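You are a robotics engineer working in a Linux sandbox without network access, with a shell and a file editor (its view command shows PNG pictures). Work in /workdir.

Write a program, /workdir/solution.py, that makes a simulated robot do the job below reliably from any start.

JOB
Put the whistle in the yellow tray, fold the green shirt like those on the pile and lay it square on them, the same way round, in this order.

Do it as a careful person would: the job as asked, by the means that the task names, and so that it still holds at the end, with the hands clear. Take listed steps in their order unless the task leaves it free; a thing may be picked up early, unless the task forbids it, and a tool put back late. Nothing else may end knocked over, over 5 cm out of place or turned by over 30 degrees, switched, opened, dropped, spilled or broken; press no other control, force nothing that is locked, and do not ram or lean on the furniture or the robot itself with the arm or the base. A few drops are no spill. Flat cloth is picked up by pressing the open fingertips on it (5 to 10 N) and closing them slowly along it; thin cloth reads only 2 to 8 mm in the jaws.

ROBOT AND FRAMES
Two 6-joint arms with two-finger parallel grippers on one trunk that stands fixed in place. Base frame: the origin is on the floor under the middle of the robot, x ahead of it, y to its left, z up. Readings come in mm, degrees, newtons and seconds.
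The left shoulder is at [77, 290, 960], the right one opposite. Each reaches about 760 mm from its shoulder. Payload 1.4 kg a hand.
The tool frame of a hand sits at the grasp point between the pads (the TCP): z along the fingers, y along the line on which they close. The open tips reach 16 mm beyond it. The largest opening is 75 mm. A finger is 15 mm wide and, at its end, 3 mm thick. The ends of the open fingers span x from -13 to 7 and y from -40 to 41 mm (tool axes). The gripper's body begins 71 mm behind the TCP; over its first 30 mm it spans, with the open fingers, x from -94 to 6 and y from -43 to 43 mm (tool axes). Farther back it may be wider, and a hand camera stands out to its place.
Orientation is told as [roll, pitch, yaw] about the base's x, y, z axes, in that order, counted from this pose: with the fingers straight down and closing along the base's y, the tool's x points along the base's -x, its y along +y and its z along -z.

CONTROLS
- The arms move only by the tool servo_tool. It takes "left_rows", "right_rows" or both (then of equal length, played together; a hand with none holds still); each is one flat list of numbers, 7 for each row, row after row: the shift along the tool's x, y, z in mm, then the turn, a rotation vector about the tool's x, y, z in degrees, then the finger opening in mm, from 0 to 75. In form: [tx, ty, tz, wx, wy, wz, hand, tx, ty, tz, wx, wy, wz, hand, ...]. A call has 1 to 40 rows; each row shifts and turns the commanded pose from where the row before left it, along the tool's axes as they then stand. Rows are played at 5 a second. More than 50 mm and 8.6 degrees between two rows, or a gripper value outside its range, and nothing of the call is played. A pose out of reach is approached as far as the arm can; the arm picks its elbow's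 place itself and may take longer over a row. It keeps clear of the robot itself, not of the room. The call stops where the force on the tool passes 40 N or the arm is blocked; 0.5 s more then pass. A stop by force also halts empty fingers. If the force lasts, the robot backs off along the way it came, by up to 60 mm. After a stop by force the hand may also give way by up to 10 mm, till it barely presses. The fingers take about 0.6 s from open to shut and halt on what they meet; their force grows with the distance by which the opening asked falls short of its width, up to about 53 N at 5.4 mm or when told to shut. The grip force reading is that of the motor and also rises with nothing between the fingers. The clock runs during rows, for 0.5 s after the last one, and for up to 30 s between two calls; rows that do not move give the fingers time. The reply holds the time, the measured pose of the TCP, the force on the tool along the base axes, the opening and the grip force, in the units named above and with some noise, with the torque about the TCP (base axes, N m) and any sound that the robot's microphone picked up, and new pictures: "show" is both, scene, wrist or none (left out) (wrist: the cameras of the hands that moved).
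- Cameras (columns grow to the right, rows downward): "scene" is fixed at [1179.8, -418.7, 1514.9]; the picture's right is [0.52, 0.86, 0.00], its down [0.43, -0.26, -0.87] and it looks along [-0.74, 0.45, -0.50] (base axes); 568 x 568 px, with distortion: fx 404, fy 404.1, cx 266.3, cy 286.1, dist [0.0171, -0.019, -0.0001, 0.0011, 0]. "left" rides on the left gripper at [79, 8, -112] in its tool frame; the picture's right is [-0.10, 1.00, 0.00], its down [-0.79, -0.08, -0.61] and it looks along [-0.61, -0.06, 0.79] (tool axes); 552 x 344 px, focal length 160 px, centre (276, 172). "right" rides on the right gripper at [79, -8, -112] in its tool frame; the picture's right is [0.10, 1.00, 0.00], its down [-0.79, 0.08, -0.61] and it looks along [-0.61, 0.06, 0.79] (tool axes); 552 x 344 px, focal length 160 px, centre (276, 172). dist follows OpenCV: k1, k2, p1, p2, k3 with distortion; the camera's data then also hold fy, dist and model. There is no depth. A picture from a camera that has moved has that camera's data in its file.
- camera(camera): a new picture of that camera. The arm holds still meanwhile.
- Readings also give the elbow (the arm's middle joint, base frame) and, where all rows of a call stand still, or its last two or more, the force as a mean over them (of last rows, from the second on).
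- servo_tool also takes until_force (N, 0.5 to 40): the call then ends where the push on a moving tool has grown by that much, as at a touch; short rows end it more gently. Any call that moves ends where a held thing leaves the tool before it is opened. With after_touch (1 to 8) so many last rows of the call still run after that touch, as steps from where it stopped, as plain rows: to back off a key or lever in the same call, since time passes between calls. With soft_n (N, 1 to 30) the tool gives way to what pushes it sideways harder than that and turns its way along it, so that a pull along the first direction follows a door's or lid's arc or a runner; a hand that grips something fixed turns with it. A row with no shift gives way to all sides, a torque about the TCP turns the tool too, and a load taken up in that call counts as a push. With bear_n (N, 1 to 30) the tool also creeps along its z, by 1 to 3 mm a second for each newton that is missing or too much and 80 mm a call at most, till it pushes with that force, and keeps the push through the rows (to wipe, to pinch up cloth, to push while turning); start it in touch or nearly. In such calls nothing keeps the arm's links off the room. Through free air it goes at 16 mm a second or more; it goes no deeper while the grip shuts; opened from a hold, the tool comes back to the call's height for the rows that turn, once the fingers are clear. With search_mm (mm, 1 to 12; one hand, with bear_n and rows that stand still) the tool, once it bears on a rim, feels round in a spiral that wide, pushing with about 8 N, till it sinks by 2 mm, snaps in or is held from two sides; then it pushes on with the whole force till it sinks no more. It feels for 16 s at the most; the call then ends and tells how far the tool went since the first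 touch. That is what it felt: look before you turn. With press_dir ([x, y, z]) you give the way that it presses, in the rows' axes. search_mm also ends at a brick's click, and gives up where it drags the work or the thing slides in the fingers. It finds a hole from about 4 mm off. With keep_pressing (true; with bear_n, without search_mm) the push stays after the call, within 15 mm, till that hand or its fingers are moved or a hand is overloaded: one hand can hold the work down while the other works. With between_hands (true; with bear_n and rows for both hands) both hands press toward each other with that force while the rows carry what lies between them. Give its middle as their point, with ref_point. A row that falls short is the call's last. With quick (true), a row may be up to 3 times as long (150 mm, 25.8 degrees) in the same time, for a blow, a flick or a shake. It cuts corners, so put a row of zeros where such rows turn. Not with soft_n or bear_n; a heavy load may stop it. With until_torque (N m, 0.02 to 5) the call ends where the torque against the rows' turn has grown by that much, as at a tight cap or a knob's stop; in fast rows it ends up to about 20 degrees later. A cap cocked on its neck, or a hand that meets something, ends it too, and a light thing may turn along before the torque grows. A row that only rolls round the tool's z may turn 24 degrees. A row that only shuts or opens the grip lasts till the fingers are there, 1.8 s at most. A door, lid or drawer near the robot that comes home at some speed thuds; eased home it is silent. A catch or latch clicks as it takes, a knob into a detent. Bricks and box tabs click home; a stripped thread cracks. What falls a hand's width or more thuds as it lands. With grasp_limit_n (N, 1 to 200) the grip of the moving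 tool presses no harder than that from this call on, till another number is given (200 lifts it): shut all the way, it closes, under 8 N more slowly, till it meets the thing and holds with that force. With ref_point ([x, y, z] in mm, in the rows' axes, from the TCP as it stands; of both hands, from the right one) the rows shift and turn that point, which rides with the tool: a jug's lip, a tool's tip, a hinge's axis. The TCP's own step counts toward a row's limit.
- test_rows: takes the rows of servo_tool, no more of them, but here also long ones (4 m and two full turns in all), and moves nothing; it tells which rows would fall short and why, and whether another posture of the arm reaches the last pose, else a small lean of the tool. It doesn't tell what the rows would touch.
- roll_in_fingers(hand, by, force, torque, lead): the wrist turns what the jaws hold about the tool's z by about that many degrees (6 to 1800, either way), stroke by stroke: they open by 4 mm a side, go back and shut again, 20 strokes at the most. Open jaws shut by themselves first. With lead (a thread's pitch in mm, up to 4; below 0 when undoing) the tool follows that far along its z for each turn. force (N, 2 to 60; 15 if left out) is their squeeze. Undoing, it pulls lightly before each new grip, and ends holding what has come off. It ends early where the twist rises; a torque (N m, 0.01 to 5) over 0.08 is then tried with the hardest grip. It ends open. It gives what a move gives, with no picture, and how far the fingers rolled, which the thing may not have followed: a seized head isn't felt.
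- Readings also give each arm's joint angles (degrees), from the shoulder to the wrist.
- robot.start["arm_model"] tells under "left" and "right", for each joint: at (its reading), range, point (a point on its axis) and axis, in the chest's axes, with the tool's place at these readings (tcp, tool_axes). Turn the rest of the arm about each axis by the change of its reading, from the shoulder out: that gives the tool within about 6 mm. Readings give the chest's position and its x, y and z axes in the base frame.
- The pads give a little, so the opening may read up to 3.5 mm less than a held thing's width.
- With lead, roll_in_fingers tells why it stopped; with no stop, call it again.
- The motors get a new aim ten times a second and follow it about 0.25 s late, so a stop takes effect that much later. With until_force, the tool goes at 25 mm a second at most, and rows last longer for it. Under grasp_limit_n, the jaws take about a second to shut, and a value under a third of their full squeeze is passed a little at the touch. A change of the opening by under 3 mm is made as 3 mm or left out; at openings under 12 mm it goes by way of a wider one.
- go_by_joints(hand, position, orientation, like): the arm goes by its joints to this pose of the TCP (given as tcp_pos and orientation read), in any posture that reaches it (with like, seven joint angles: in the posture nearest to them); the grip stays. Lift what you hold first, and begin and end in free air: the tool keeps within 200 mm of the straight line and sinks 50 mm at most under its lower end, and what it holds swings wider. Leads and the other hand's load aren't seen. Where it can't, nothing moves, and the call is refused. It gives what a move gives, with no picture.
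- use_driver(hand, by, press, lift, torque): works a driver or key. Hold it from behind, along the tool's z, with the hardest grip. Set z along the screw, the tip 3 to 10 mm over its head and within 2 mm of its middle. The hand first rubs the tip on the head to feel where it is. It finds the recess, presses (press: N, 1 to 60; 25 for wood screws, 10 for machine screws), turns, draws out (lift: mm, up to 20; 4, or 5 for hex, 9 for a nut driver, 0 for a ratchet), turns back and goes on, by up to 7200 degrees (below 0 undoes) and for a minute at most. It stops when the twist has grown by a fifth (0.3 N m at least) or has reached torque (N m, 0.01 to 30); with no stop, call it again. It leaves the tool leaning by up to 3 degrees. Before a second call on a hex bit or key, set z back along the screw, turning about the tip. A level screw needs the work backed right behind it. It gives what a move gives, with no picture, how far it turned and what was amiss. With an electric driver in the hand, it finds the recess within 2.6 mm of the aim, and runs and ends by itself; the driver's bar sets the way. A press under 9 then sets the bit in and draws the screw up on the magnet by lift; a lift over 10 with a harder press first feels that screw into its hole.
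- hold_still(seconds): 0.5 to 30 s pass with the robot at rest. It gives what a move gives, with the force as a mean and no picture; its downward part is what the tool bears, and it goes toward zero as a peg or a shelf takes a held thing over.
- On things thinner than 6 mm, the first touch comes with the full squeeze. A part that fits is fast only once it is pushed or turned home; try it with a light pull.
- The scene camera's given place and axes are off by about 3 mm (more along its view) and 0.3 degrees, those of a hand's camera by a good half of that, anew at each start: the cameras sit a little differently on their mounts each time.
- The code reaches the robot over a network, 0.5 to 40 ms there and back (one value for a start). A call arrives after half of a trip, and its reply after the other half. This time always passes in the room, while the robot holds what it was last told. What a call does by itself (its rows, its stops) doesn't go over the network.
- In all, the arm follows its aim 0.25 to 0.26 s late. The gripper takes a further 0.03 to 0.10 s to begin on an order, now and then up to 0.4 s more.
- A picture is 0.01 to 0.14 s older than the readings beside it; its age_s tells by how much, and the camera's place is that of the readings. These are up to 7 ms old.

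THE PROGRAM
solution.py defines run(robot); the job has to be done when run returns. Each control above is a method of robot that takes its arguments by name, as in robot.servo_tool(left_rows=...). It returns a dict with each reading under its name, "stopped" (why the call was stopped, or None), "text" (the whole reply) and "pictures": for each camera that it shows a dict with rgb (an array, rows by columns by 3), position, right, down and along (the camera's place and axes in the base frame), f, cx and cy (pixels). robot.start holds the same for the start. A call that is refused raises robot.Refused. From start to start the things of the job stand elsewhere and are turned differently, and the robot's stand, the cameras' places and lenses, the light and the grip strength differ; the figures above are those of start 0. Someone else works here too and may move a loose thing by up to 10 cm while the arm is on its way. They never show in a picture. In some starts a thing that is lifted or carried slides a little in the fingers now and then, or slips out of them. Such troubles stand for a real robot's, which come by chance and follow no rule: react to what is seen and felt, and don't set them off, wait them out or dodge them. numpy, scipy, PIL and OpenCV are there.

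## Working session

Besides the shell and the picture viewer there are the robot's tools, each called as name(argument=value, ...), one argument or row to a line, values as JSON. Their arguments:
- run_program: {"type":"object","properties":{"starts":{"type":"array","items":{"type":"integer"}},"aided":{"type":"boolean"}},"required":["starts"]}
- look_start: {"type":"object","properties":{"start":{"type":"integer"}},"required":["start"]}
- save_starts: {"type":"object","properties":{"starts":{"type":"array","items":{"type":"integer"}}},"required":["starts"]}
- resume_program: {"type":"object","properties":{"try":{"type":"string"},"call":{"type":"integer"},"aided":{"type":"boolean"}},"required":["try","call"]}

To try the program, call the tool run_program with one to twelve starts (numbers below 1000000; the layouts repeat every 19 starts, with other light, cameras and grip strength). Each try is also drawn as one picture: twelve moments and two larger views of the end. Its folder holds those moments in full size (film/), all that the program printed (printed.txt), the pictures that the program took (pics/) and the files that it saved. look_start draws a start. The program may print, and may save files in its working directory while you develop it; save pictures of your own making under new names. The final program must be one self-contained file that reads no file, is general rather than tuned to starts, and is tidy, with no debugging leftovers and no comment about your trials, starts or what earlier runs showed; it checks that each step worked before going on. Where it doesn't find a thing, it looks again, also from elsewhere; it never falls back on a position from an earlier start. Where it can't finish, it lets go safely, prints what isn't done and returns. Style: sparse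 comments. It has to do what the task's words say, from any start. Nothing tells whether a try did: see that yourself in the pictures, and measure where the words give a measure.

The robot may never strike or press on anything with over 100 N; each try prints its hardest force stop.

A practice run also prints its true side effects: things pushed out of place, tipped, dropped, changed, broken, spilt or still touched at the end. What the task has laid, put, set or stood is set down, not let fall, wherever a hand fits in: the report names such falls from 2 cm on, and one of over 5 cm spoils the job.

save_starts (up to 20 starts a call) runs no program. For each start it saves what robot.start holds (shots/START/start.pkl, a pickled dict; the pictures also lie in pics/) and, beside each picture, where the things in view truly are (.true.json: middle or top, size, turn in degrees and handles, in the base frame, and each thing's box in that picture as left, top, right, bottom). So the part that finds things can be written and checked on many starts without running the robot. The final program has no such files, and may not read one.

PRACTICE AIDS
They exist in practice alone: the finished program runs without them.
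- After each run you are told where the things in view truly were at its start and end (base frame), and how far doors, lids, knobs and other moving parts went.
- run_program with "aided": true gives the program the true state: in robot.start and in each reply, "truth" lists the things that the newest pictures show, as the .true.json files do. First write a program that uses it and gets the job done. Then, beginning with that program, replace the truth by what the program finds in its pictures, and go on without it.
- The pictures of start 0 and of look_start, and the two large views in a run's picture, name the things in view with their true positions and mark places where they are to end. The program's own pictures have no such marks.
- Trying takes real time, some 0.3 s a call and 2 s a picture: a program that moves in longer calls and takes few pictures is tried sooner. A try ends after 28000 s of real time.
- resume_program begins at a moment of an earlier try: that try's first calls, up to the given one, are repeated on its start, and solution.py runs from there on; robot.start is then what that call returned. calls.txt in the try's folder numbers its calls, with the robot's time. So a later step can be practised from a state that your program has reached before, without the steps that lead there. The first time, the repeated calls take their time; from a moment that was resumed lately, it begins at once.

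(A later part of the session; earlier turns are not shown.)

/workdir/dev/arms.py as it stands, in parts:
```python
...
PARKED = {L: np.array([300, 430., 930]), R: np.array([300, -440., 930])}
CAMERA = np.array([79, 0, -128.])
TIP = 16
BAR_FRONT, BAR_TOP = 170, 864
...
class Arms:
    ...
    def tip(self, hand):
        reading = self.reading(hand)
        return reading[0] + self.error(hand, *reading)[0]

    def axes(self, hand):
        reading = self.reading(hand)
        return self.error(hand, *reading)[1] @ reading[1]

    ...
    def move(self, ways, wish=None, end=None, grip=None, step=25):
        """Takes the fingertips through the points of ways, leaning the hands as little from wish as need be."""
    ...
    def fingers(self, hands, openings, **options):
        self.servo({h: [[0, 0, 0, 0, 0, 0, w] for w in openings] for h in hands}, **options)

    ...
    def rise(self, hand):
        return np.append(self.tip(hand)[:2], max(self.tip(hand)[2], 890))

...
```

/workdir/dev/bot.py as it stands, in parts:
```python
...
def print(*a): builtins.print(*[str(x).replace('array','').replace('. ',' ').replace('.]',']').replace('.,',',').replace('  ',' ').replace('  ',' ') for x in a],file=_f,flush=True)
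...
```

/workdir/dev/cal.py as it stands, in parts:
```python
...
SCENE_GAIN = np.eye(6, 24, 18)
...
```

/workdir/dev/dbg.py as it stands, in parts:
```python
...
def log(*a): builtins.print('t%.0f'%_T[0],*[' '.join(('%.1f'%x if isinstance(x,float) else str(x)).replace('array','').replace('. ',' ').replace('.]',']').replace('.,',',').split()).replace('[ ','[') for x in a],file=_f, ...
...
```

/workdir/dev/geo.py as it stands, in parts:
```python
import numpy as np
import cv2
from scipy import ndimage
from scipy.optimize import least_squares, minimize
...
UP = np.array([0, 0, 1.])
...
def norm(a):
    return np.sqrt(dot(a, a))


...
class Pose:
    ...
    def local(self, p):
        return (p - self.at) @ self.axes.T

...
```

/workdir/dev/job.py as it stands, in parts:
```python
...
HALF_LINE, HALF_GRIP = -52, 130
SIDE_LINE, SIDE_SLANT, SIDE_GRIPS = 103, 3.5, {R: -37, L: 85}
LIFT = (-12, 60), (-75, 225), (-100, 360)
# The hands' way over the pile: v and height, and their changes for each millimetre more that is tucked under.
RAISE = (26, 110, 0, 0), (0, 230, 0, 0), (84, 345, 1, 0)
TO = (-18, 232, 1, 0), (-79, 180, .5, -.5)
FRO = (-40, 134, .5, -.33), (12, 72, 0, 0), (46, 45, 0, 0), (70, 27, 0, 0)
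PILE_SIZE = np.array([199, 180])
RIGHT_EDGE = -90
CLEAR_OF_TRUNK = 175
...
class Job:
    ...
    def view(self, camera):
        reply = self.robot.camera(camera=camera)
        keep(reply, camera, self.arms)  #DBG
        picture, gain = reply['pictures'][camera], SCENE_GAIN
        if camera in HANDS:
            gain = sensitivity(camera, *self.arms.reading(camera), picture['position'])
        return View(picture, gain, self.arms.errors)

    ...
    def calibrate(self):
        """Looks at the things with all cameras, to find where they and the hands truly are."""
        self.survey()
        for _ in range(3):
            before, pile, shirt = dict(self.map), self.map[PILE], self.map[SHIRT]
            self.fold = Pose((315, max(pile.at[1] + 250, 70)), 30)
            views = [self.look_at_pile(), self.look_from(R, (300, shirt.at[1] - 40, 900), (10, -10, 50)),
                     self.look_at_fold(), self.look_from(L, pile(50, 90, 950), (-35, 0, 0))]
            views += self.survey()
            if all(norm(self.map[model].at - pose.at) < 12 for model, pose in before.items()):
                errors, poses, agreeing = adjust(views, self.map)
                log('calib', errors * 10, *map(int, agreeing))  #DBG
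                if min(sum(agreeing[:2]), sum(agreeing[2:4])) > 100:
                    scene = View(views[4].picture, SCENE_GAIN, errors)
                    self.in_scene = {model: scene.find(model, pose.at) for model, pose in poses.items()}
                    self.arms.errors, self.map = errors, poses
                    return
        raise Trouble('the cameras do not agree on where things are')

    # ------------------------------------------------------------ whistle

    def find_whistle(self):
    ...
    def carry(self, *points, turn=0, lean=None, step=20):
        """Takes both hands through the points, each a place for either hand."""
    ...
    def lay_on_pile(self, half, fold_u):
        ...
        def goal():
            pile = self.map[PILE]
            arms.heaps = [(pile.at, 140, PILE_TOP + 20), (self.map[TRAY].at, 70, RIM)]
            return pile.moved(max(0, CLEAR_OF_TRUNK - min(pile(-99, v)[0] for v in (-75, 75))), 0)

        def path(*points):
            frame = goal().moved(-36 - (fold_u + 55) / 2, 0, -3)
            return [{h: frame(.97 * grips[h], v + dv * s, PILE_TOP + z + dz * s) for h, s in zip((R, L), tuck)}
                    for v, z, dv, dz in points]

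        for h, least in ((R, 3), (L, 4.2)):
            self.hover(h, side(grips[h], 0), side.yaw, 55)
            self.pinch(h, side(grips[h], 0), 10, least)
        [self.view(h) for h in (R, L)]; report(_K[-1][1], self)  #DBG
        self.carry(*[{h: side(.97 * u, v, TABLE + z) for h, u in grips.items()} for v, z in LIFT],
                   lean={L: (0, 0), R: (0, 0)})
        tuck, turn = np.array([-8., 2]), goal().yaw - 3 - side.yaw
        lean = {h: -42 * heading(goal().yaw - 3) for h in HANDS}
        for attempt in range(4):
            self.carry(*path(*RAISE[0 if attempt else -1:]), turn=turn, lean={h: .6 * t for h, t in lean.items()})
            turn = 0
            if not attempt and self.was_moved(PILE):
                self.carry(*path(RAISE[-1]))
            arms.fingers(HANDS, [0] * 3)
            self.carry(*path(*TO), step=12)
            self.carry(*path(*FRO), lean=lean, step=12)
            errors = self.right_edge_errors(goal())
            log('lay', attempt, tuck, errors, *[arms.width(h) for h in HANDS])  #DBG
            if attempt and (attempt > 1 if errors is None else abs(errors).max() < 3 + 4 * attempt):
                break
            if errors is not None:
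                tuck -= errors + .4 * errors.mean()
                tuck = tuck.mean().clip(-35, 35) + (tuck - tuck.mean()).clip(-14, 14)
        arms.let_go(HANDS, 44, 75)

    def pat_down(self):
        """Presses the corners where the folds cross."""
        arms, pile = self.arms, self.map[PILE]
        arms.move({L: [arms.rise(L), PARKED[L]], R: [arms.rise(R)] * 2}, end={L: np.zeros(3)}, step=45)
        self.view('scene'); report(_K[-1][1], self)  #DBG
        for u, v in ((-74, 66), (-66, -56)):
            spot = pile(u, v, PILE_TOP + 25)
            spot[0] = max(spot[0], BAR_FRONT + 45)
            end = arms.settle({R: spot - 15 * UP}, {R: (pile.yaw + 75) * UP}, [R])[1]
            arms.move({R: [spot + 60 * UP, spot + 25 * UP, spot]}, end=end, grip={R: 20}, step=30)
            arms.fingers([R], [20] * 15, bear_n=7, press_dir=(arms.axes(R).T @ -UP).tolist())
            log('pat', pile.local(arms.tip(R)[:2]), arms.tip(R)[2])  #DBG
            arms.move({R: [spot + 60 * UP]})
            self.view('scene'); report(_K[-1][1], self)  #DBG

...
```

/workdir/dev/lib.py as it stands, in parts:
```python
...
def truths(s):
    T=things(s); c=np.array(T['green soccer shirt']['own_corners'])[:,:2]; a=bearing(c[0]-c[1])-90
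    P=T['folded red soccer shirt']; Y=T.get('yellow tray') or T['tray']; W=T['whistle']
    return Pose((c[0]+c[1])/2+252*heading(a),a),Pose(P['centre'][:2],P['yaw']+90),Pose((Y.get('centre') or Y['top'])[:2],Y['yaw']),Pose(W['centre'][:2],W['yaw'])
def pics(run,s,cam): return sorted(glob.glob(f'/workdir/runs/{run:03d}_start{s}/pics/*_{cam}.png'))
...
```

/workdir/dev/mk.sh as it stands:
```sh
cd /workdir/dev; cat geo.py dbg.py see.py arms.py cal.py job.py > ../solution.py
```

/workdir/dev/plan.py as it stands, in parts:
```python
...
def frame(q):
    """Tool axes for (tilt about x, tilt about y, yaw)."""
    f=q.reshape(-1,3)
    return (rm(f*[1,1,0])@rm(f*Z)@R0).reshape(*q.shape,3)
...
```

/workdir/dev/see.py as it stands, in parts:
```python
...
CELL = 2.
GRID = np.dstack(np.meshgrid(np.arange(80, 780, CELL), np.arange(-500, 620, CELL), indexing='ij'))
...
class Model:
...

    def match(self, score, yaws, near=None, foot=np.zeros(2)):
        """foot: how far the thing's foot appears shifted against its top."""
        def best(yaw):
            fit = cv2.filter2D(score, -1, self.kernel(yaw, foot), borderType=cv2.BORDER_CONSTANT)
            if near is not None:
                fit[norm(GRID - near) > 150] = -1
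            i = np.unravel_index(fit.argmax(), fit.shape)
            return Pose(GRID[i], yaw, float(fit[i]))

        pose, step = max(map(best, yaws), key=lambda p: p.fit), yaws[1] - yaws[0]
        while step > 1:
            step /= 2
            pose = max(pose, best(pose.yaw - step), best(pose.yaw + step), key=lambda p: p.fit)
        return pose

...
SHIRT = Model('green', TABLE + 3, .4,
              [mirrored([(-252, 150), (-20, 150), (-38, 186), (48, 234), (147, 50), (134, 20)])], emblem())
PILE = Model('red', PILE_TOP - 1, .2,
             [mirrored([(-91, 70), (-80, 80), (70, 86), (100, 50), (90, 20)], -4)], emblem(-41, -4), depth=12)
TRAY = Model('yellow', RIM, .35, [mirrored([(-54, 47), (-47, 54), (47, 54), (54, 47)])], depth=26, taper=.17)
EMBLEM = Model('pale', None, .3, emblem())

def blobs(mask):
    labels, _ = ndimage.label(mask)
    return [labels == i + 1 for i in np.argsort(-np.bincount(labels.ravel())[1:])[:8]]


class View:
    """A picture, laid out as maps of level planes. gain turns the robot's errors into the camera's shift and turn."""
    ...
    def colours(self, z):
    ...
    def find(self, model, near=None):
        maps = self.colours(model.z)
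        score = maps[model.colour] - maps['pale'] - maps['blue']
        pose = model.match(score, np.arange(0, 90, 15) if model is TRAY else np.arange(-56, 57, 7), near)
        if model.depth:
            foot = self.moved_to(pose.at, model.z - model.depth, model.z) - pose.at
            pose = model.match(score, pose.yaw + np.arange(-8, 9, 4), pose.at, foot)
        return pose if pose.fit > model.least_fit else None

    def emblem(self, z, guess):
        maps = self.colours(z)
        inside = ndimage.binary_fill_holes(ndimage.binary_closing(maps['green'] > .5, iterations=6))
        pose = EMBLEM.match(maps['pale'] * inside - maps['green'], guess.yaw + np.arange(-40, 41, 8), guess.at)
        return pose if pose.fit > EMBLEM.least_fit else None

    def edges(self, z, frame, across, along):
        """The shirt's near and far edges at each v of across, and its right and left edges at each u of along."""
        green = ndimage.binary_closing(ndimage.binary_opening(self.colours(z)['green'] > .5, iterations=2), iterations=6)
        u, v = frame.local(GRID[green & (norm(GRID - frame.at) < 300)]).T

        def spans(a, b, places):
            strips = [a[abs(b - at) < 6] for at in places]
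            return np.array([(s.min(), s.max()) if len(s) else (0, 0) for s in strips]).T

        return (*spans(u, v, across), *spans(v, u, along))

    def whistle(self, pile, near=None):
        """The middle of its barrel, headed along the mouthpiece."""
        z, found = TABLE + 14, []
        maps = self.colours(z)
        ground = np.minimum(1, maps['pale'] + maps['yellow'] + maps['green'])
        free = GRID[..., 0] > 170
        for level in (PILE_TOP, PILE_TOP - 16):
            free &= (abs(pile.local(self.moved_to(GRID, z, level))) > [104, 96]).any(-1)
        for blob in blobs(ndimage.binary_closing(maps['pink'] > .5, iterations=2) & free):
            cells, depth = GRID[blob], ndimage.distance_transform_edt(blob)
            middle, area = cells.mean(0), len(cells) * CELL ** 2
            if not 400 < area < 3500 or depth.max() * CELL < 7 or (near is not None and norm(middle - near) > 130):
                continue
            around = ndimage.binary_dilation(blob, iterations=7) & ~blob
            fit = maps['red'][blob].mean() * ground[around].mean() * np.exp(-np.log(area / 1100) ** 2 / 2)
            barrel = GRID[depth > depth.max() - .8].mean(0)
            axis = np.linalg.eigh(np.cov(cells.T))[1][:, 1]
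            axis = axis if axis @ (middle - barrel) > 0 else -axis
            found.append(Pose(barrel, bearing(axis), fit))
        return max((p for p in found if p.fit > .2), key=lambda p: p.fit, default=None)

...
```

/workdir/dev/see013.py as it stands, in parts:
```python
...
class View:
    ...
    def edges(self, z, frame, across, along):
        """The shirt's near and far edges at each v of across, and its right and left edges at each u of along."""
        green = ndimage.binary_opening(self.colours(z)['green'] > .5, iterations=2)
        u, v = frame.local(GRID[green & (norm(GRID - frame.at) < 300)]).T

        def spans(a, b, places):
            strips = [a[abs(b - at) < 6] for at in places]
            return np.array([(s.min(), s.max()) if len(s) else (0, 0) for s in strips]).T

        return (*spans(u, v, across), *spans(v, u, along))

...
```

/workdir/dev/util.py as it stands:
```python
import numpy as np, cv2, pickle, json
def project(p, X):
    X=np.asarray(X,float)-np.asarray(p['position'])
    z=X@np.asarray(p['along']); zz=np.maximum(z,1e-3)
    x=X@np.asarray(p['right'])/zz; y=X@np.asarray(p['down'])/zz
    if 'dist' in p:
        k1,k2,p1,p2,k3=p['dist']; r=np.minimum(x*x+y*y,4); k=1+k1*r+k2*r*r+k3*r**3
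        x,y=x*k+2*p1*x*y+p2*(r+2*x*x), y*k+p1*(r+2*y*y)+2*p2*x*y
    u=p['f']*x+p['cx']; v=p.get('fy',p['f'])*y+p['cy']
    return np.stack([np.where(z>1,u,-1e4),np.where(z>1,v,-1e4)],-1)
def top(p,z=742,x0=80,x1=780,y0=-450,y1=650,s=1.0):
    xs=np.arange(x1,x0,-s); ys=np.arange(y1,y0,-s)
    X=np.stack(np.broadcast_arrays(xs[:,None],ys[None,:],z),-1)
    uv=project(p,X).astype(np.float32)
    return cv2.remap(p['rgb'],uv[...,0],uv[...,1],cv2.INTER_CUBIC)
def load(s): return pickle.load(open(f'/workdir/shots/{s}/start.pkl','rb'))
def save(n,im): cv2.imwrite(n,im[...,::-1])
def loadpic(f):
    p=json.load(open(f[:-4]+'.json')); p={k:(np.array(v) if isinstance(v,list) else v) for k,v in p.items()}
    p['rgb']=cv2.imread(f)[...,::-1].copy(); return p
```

View /workdir/dev/t.png

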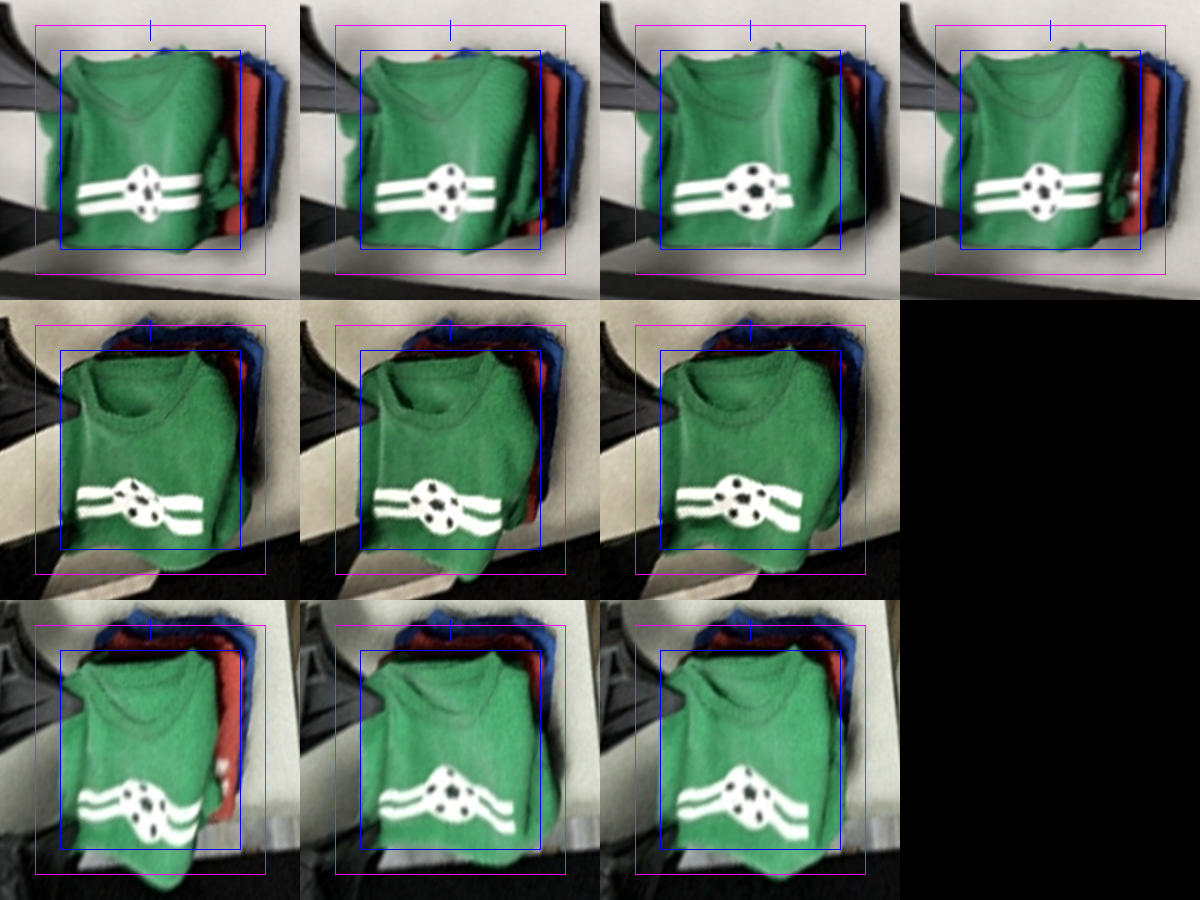

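```bash
cd /workdir/dev; cp job.py job017.py; cp see.py see017.py; python - <<'E'
import re
def sub(f,a,b,n=1):
    t=open(f).read(); assert t.count(a)>=1,(f,a); open(f,'w').write(t.replace(a,b) if n==0 else t.replace(a,b,n))
sub('see.py','''def blobs(mask):
    labels, _ = ndimage.label(mask)
    return [labels == i + 1 for i in np.argsort(-np.bincount(labels.ravel())[1:])[:8]]
''','''def blobs(mask, least, most):
    labels, _ = ndimage.label(mask)
    areas = np.bincount(labels.ravel()) * CELL ** 2
    return [labels == i for i in range(1, len(areas)) if least < areas[i] < most]


def within(at, distance):
    return norm(GRID - at) < distance
''')
sub('see.py',"blobs(ndimage.binary_closing(maps['pink'] > .5, iterations=2) & free):","blobs(ndimage.binary_closing(maps['pink'] > .5, iterations=2) & free, 400, 3500):")
sub('see.py',"if not 400 < area < 3500 or depth.max() * CELL < 7 or (near is not None and norm(middle - near) > 130):","if depth.max() * CELL < 7:")
sub('see.py',"free = GRID[..., 0] > 170\n","free = (GRID[..., 0] > 170) & (near is None or within(near, 160))\n")
sub('see.py',"def match(self, score, yaws, near=None, foot=np.zeros(2)):","def match(self, score, yaws, allowed, foot=np.zeros(2)):")
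sub('see.py','''            if near is not None:
                fit[norm(GRID - near) > 150] = -1
''','''            fit[~allowed] = -1
''')
sub('see.py','''        pose = model.match(score, np.arange(0, 90, 15) if model is TRAY else np.arange(-56, 57, 7), near)
''','''        allowed = (cv2.blur(maps[model.colour], (61, 61)) > .15) & (near is None or within(near, 150))
        pose = model.match(score, np.arange(0, 90, 15) if model is TRAY else np.arange(-56, 57, 7), allowed)
''')
sub('see.py',"pose.yaw + np.arange(-8, 9, 4), pose.at, foot)","pose.yaw + np.arange(-8, 9, 4), allowed & within(pose.at, 150), foot)")
sub('see.py',"pose = EMBLEM.match(maps['pale'] * inside - maps['green'], guess.yaw + np.arange(-40, 41, 8), guess.at)","score = maps['pale'] * inside - maps['green']\n        pose = EMBLEM.match(score, guess.yaw + np.arange(-40, 41, 8), within(guess.at, 150))")
sub('see.py','''        green = ndimage.binary_closing(ndimage.binary_opening(self.colours(z)['green'] > .5, iterations=2), iterations=6)
        u, v = frame.local(GRID[green & (norm(GRID - frame.at) < 300)]).T
''','''        green = ndimage.binary_opening(self.colours(z)['green'] > .5, iterations=2)
        u, v = frame.local(GRID[ndimage.binary_closing(green, iterations=6) & within(frame.at, 300)]).T
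''')
sub('job.py','''                    scene = View(views[4].picture, SCENE_GAIN, errors)
                    self.in_scene = {model: scene.find(model, pose.at) for model, pose in poses.items()}
                    self.arms.errors, self.map = errors, poses
                    return
''','''                    self.arms.errors, self.map = errors, poses
                    scenes = [View(view.picture, SCENE_GAIN, errors) for view in views if view.gain is SCENE_GAIN]
                    for model, pose in poses.items():
                        self.in_scene[model] = next(filter(None, (s.find(model, pose.at) for s in scenes)), None)
                    return
''')
sub('job.py',"SIDE_LINE, SIDE_SLANT, SIDE_GRIPS = 103,","SIDE_LINE, SIDE_SLANT, SIDE_GRIPS = 97,")
sub('job.py',"RIGHT_EDGE = -90","RIGHT_EDGE = -88")
sub('job.py','''RAISE = (26, 110, 0, 0), (0, 230, 0, 0), (84, 345, 1, 0)
TO = (-18, 232, 1, 0), (-79, 180, .5, -.5)
FRO = (-40, 134, .5, -.33), (12, 72, 0, 0), (46, 45, 0, 0), (70, 27, 0, 0)
''','''RAISE = (19, 110, 0, 0), (-7, 226, 0, 0), (84, 340, 1, 0)
TO = (-18, 227, 1, 0), (-79, 175, .5, -.5)
FRO = (-42, 129, .5, -.33), (6, 70, 0, 0), (39, 45, 0, 0), (63, 27, 0, 0)
''')
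sub('job.py',"tuck, turn = np.array([-8., 2]), goal().yaw - 3 - side.yaw","tuck, turn = np.array([-16., -8]), goal().yaw - 3 - side.yaw")
sub('job.py',"for attempt in range(4):\n            self.carry(*path(*RAISE","for attempt in range(6):\n            self.carry(*path(*RAISE")
sub('job.py',"abs(errors).max() < 3 + 4 * attempt):","abs(errors).max() < 4.5 + 2.5 * attempt):")
sub('job.py',"tuck -= errors + .4 * errors.mean()","tuck -= (errors + .3 * errors.mean()) / (1 + .4 * attempt)")
sub('job.py',"tuck.mean().clip(-35, 35)","tuck.mean().clip(-42, 30)")
sub('job.py','''            arms.move({R: [spot + 60 * UP, spot + 25 * UP, spot]}, end=end, grip={R: 20}, step=30)
            arms.fingers([R], [20] * 15, bear_n=7, press_dir=(arms.axes(R).T @ -UP).tolist())
            log('pat', pile.local(arms.tip(R)[:2]), arms.tip(R)[2])  #DBG
            arms.move({R: [spot + 60 * UP]})
''','''            with suppress(Trouble):
                arms.move({R: [spot + 60 * UP, spot + 25 * UP, spot]}, end=end, grip={R: 20}, step=30)
                arms.fingers([R], [20] * 15, bear_n=7, press_dir=(arms.axes(R).T @ -UP).tolist())
            log('pat', pile.local(arms.tip(R)[:2]), arms.tip(R)[2])  #DBG
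            arms.move({R: [arms.rise(R)]})
''')
sub('geo.py',"import numpy as np\nimport cv2\n","from contextlib import suppress\n\nimport cv2\nimport numpy as np\n")
sub('arms.py',"CAMERA = np.array([79, 0, -128.])\n","")
E
grep -n CAMERA *.py | head; cat fake.py; cat summ.py
```

```text
arms012.py:7:CAMERA = np.array([79, 0, -128.])
arms013.py:7:CAMERA = np.array([79, 0, -128.])
job012.py:42:        self.stations = {L: (self.fold(-5, 0, 1090) - tool_axes(over_fold) @ CAMERA, over_fold),
job012.py:43:                         R: (self.pile(0, -72, 1135) - tool_axes(over_pile) @ CAMERA, over_pile)}
job013.py:31:                tip = eye - tool_axes(end[h]) @ CAMERA
import sys,json,pickle,numpy as np,os,cv2
from scipy.spatial.transform import Rotation as Rot
os.makedirs('/tmp/fake',exist_ok=True); src=open('/workdir/solution.py').read(); os.chdir('/tmp/fake')
ns={}; exec(src,ns); R0=np.diag([-1.,1,-1])
ori=lambda *a:Rot.from_euler('xyz',a,degrees=True).as_matrix()@R0
eul=lambda M:Rot.from_matrix(M@R0).as_euler('xyz',degrees=True)
class Fake:
    class Refused(Exception): pass
    def __init__(s,n):
        s.start=pickle.load(open(f'/workdir/shots/{n}/start.pkl','rb')); s.start['truth']=json.load(open(f'/workdir/shots/{n}/pics/000_scene.true.json'))['things']; s.st=dict(s.start,text='',stopped=None)
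        s.V=ns['View'](s.start['pictures']['scene'])
    def camera(s,camera):
        p=dict(s.start['pictures'][camera])
        if camera!='scene':
            g=1 if camera=='left' else -1; M=ori(*s.st[camera+'_orientation']); p['position']=s.st[camera+'_tcp_pos']+M@[79,8*g,-112]
            p['right'],p['down'],p['along']=[M@a for a in ([-.1*g,.995,0],[-.79,-.08*g,-.61],[-.61,-.06*g,.79])]
            x,y=np.meshgrid((np.arange(552)-276)/160,(np.arange(344)-172)/160); d=x[...,None]*p['right']+y[...,None]*p['down']+p['along']
            hit=lambda z:cv2.remap(s.V.picture['rgb'],s.V.pixels(p['position']+d*((z-p['position'][2])/np.minimum(d[...,2:],-1e-3))),None,cv2.INTER_LINEAR)
            p['rgb']=hit(746)
        return dict(s.st,pictures={camera:p})
    def servo_tool(s,**k):
        s.st=dict(s.st); n=0
        for h in('left','right'):
            if h+'_rows' not in k: continue
            r=np.reshape(k[h+'_rows'],(-1,7)); n=len(r); assert n<=40
            p=np.array(s.st[h+'_tcp_pos']); M=ori(*s.st[h+'_orientation'])
            for x in r:
                assert np.linalg.norm(x[:3])<=50 and np.linalg.norm(x[3:6])<=8.6
                p=p+M@x[:3]; M=M@ns['matrix'](x[3:6])
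            s.st[h+'_tcp_pos']=list(p); s.st[h+'_orientation']=list(eul(M)); s.st[h+'_gripper_width']=max(22 if k.get('grasp_limit_n',200)<100 or 20<s.st[h+'_gripper_width']<23 else 6,r[-1,6])
        s.st['time']+=.5+.2*n
        return s.st
J=ns['Job']; J.put_whistle=lambda j:(j.move_whistle(j.find_whistle(),4),j.whistle_in_tray())
ofh=J.find_half
def fh(j):
    try: ofh(j)
    except ns['Trouble'] as e: ns['log']('fh',e)
    return j.fold.moved(43,0),-55
J.find_half=fh; ns['PAT']=False
oa=ns['adjust']
def adj(v,m):
    e,p,a=oa(v,m); rg=np.random.default_rng(1); e=rg.normal(0,1,24)*ns['SPREAD']; e[18:]=0
    for i,h in enumerate(('left','right')):
        P=ns['BASE'][h]+[300,0,-30]; e[9*i+6:9*i+9]-=(ns['sensitivity'](h,P,R0,P)@e)[:3]
    return e*float(os.environ.get('ERR',0)),m,a
ns['adjust']=adj
for n in sys.argv[1:]:
    ns['log']('=== start',n); ns['run'](Fake(n))
import sys,glob,re
for r in sorted(glob.glob(f'/workdir/runs/{int(sys.argv[1]):03d}_*'),key=lambda r:int(r.split('start')[-1])):
    T=open(r+'/log.txt').read(); o=[r.split('start')[-1]]
    o.append('fold_u '+' '.join(x.split()[2] for x in re.findall(r'half \(.*?\) \[(.*?)\]',T)))
    o.append('w '+' '.join(re.findall(r'pinch.* w (\S+)',T)))
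    o.append('lays '+' '.join('%s>%s'%x for x in re.findall(r'lay \d (\[.*?\]) (\[.*?\]|None)',T)))
    N=re.findall(r'neck \[(.*?)\] top (\d+)',T); o.append('neck '+'|'.join(n for n,_ in N[1:2]+N[-1:])+' top '+' '.join(t[1:] for _,t in N[1:-1]))
    o+=[x.replace('(','').replace(')','') for x in re.findall(r'end (.*)',T)]
    o+=[x[:90] for x in re.findall(r'(MOVED|MISSING.*|NOT DONE.*|TEXT.*reach.*)',T)]
    if len(re.findall('grasp ',T))>1: o.append('grasps %d'%len(re.findall('grasp ',T)))
    print('; '.join(o))
```

```bash
cd /workdir/dev; sh mk.sh; cat > x6.py <<'E'
exec(open('lib.py').read())
from multiprocessing import Pool
def one(d):
    s=int(d.split('start')[-1]); T=truths(s); v=View(loadpic(pics(int(d.split('/')[-1][:3]),s,'scene')[1]))
    F=[v.find(m) for m in (SHIRT,PILE,TRAY)]; F.append(v.whistle(T[1]))
    return s,' '.join('None' if f is None else '%.0f/%.2f'%(norm(f.at-t.at),f.fit) for f,t in zip(F,T))
with Pool(4) as p: print(*['%d: %s'%x for x in p.map(one,sorted(glob.glob('/workdir/runs/01[5-7]_*')))],sep=' | ')
E
python x6.py; ERR=1 python fake.py 0 5 14; grep -E "===|NOT|PLAN|cpu" /tmp/fake/log.txt
```

```text
23: 8/0.65 20/0.43 17/0.73 6/0.60 | 28: 20/0.64 20/0.47 15/0.80 26/0.57 | 30: 15/0.74 17/0.59 16/0.91 4/0.75 | 33: 9/0.67 13/0.44 14/0.82 8/0.67 | 38: 8/0.75 9/0.51 8/0.89 10/0.75 | 39: 12/0.67 12/0.40 10/0.73 15/0.62 | 40: 11/0.72 9/0.50 12/0.87 13/0.62 | 41: 3/0.76 6/0.41 4/0.90 3/0.72 | 43: 20/0.54 17/0.42 16/0.82 9/0.56 | 44: 15/0.73 11/0.46 14/0.91 20/0.77 | 45: 9/0.76 8/0.58 5/0.93 4/0.72 | 46: 8/0.76 6/0.55 8/0.92 5/0.80 | 28: 20/0.64 20/0.47 15/0.80 26/0.57 | 33: 9/0.67 13/0.44 14/0.82 8/0.67 | 41: 3/0.76 6/0.41 4/0.90 3/0.72 | 46: 8/0.76 6/0.55 8/0.92 5/0.80 | 48: 27/0.75 27/0.58 18/0.91 27/0.79 | 50: 15/0.73 12/0.51 6/0.88 12/0.61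 | 51: 5/0.71 3/0.56 7/0.93 14/0.75 | 53: 5/0.77 6/0.56 3/0.93 12/0.83 | 54: 15/0.63 9/0.41 10/0.85 9/0.62 | 55: 6/0.69 6/0.50 7/0.86 12/0.67 | 56: 8/0.75 9/0.57 9/0.90 14/0.79 | 33: 9/0.67 13/0.44 14/0.82 8/0.67 | 53: 5/0.77 6/0.56 3/0.93 12/0.83 | 55: 6/0.69 6/0.49 7/0.86 12/0.67 | 56: 8/0.75 9/0.57 9/0.90 14/0.79 | 57: 6/0.62 None 6/0.90 8/0.79 | 58: 5/0.71 9/0.56 9/0.85 8/0.64 | 59: 11/0.76 8/0.54 4/0.89 14/0.81 | 61: 7/0.74 4/0.43 10/0.93 12/0.73 | 62: 7/0.68 6/0.44 7/0.81 13/0.65 | 63: 18/0.75 17/0.55 17/0.89 22/0.77 | 64: 11/0.77 11/0.67 6/0.90 11/0.76 | 68: 12/0.71 9/0.41 11/0.90 11/0.78
Not done: fold the green shirt and lay it square on the pile (its edges are not within 25 mm of the pile's)
Not done: fold the green shirt and lay it square on the pile (its edges are not within 25 mm of the pile's)
Not done: fold the green shirt and lay it square on the pile (its edges are not within 25 mm of the pile's)
t0 === start 0
t161 NOT DONE its edges are not within 25 mm of the pile's
t166 cpu 32.6
t166 === start 5
t87 PLAN gap 17 {} {'left': ([375, 222, 788]), 'right': ([273, 155, 756])}
t167 NOT DONE its edges are not within 25 mm of the pile's
t171 cpu 66.6
t171 === start 14
t81 PLAN gap 17 {} {'left': ([375, 222, 788]), 'right': ([273, 155, 756])}
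t161 NOT DONE its edges are not within 25 mm of the pile's
t165 cpu 98.1
```

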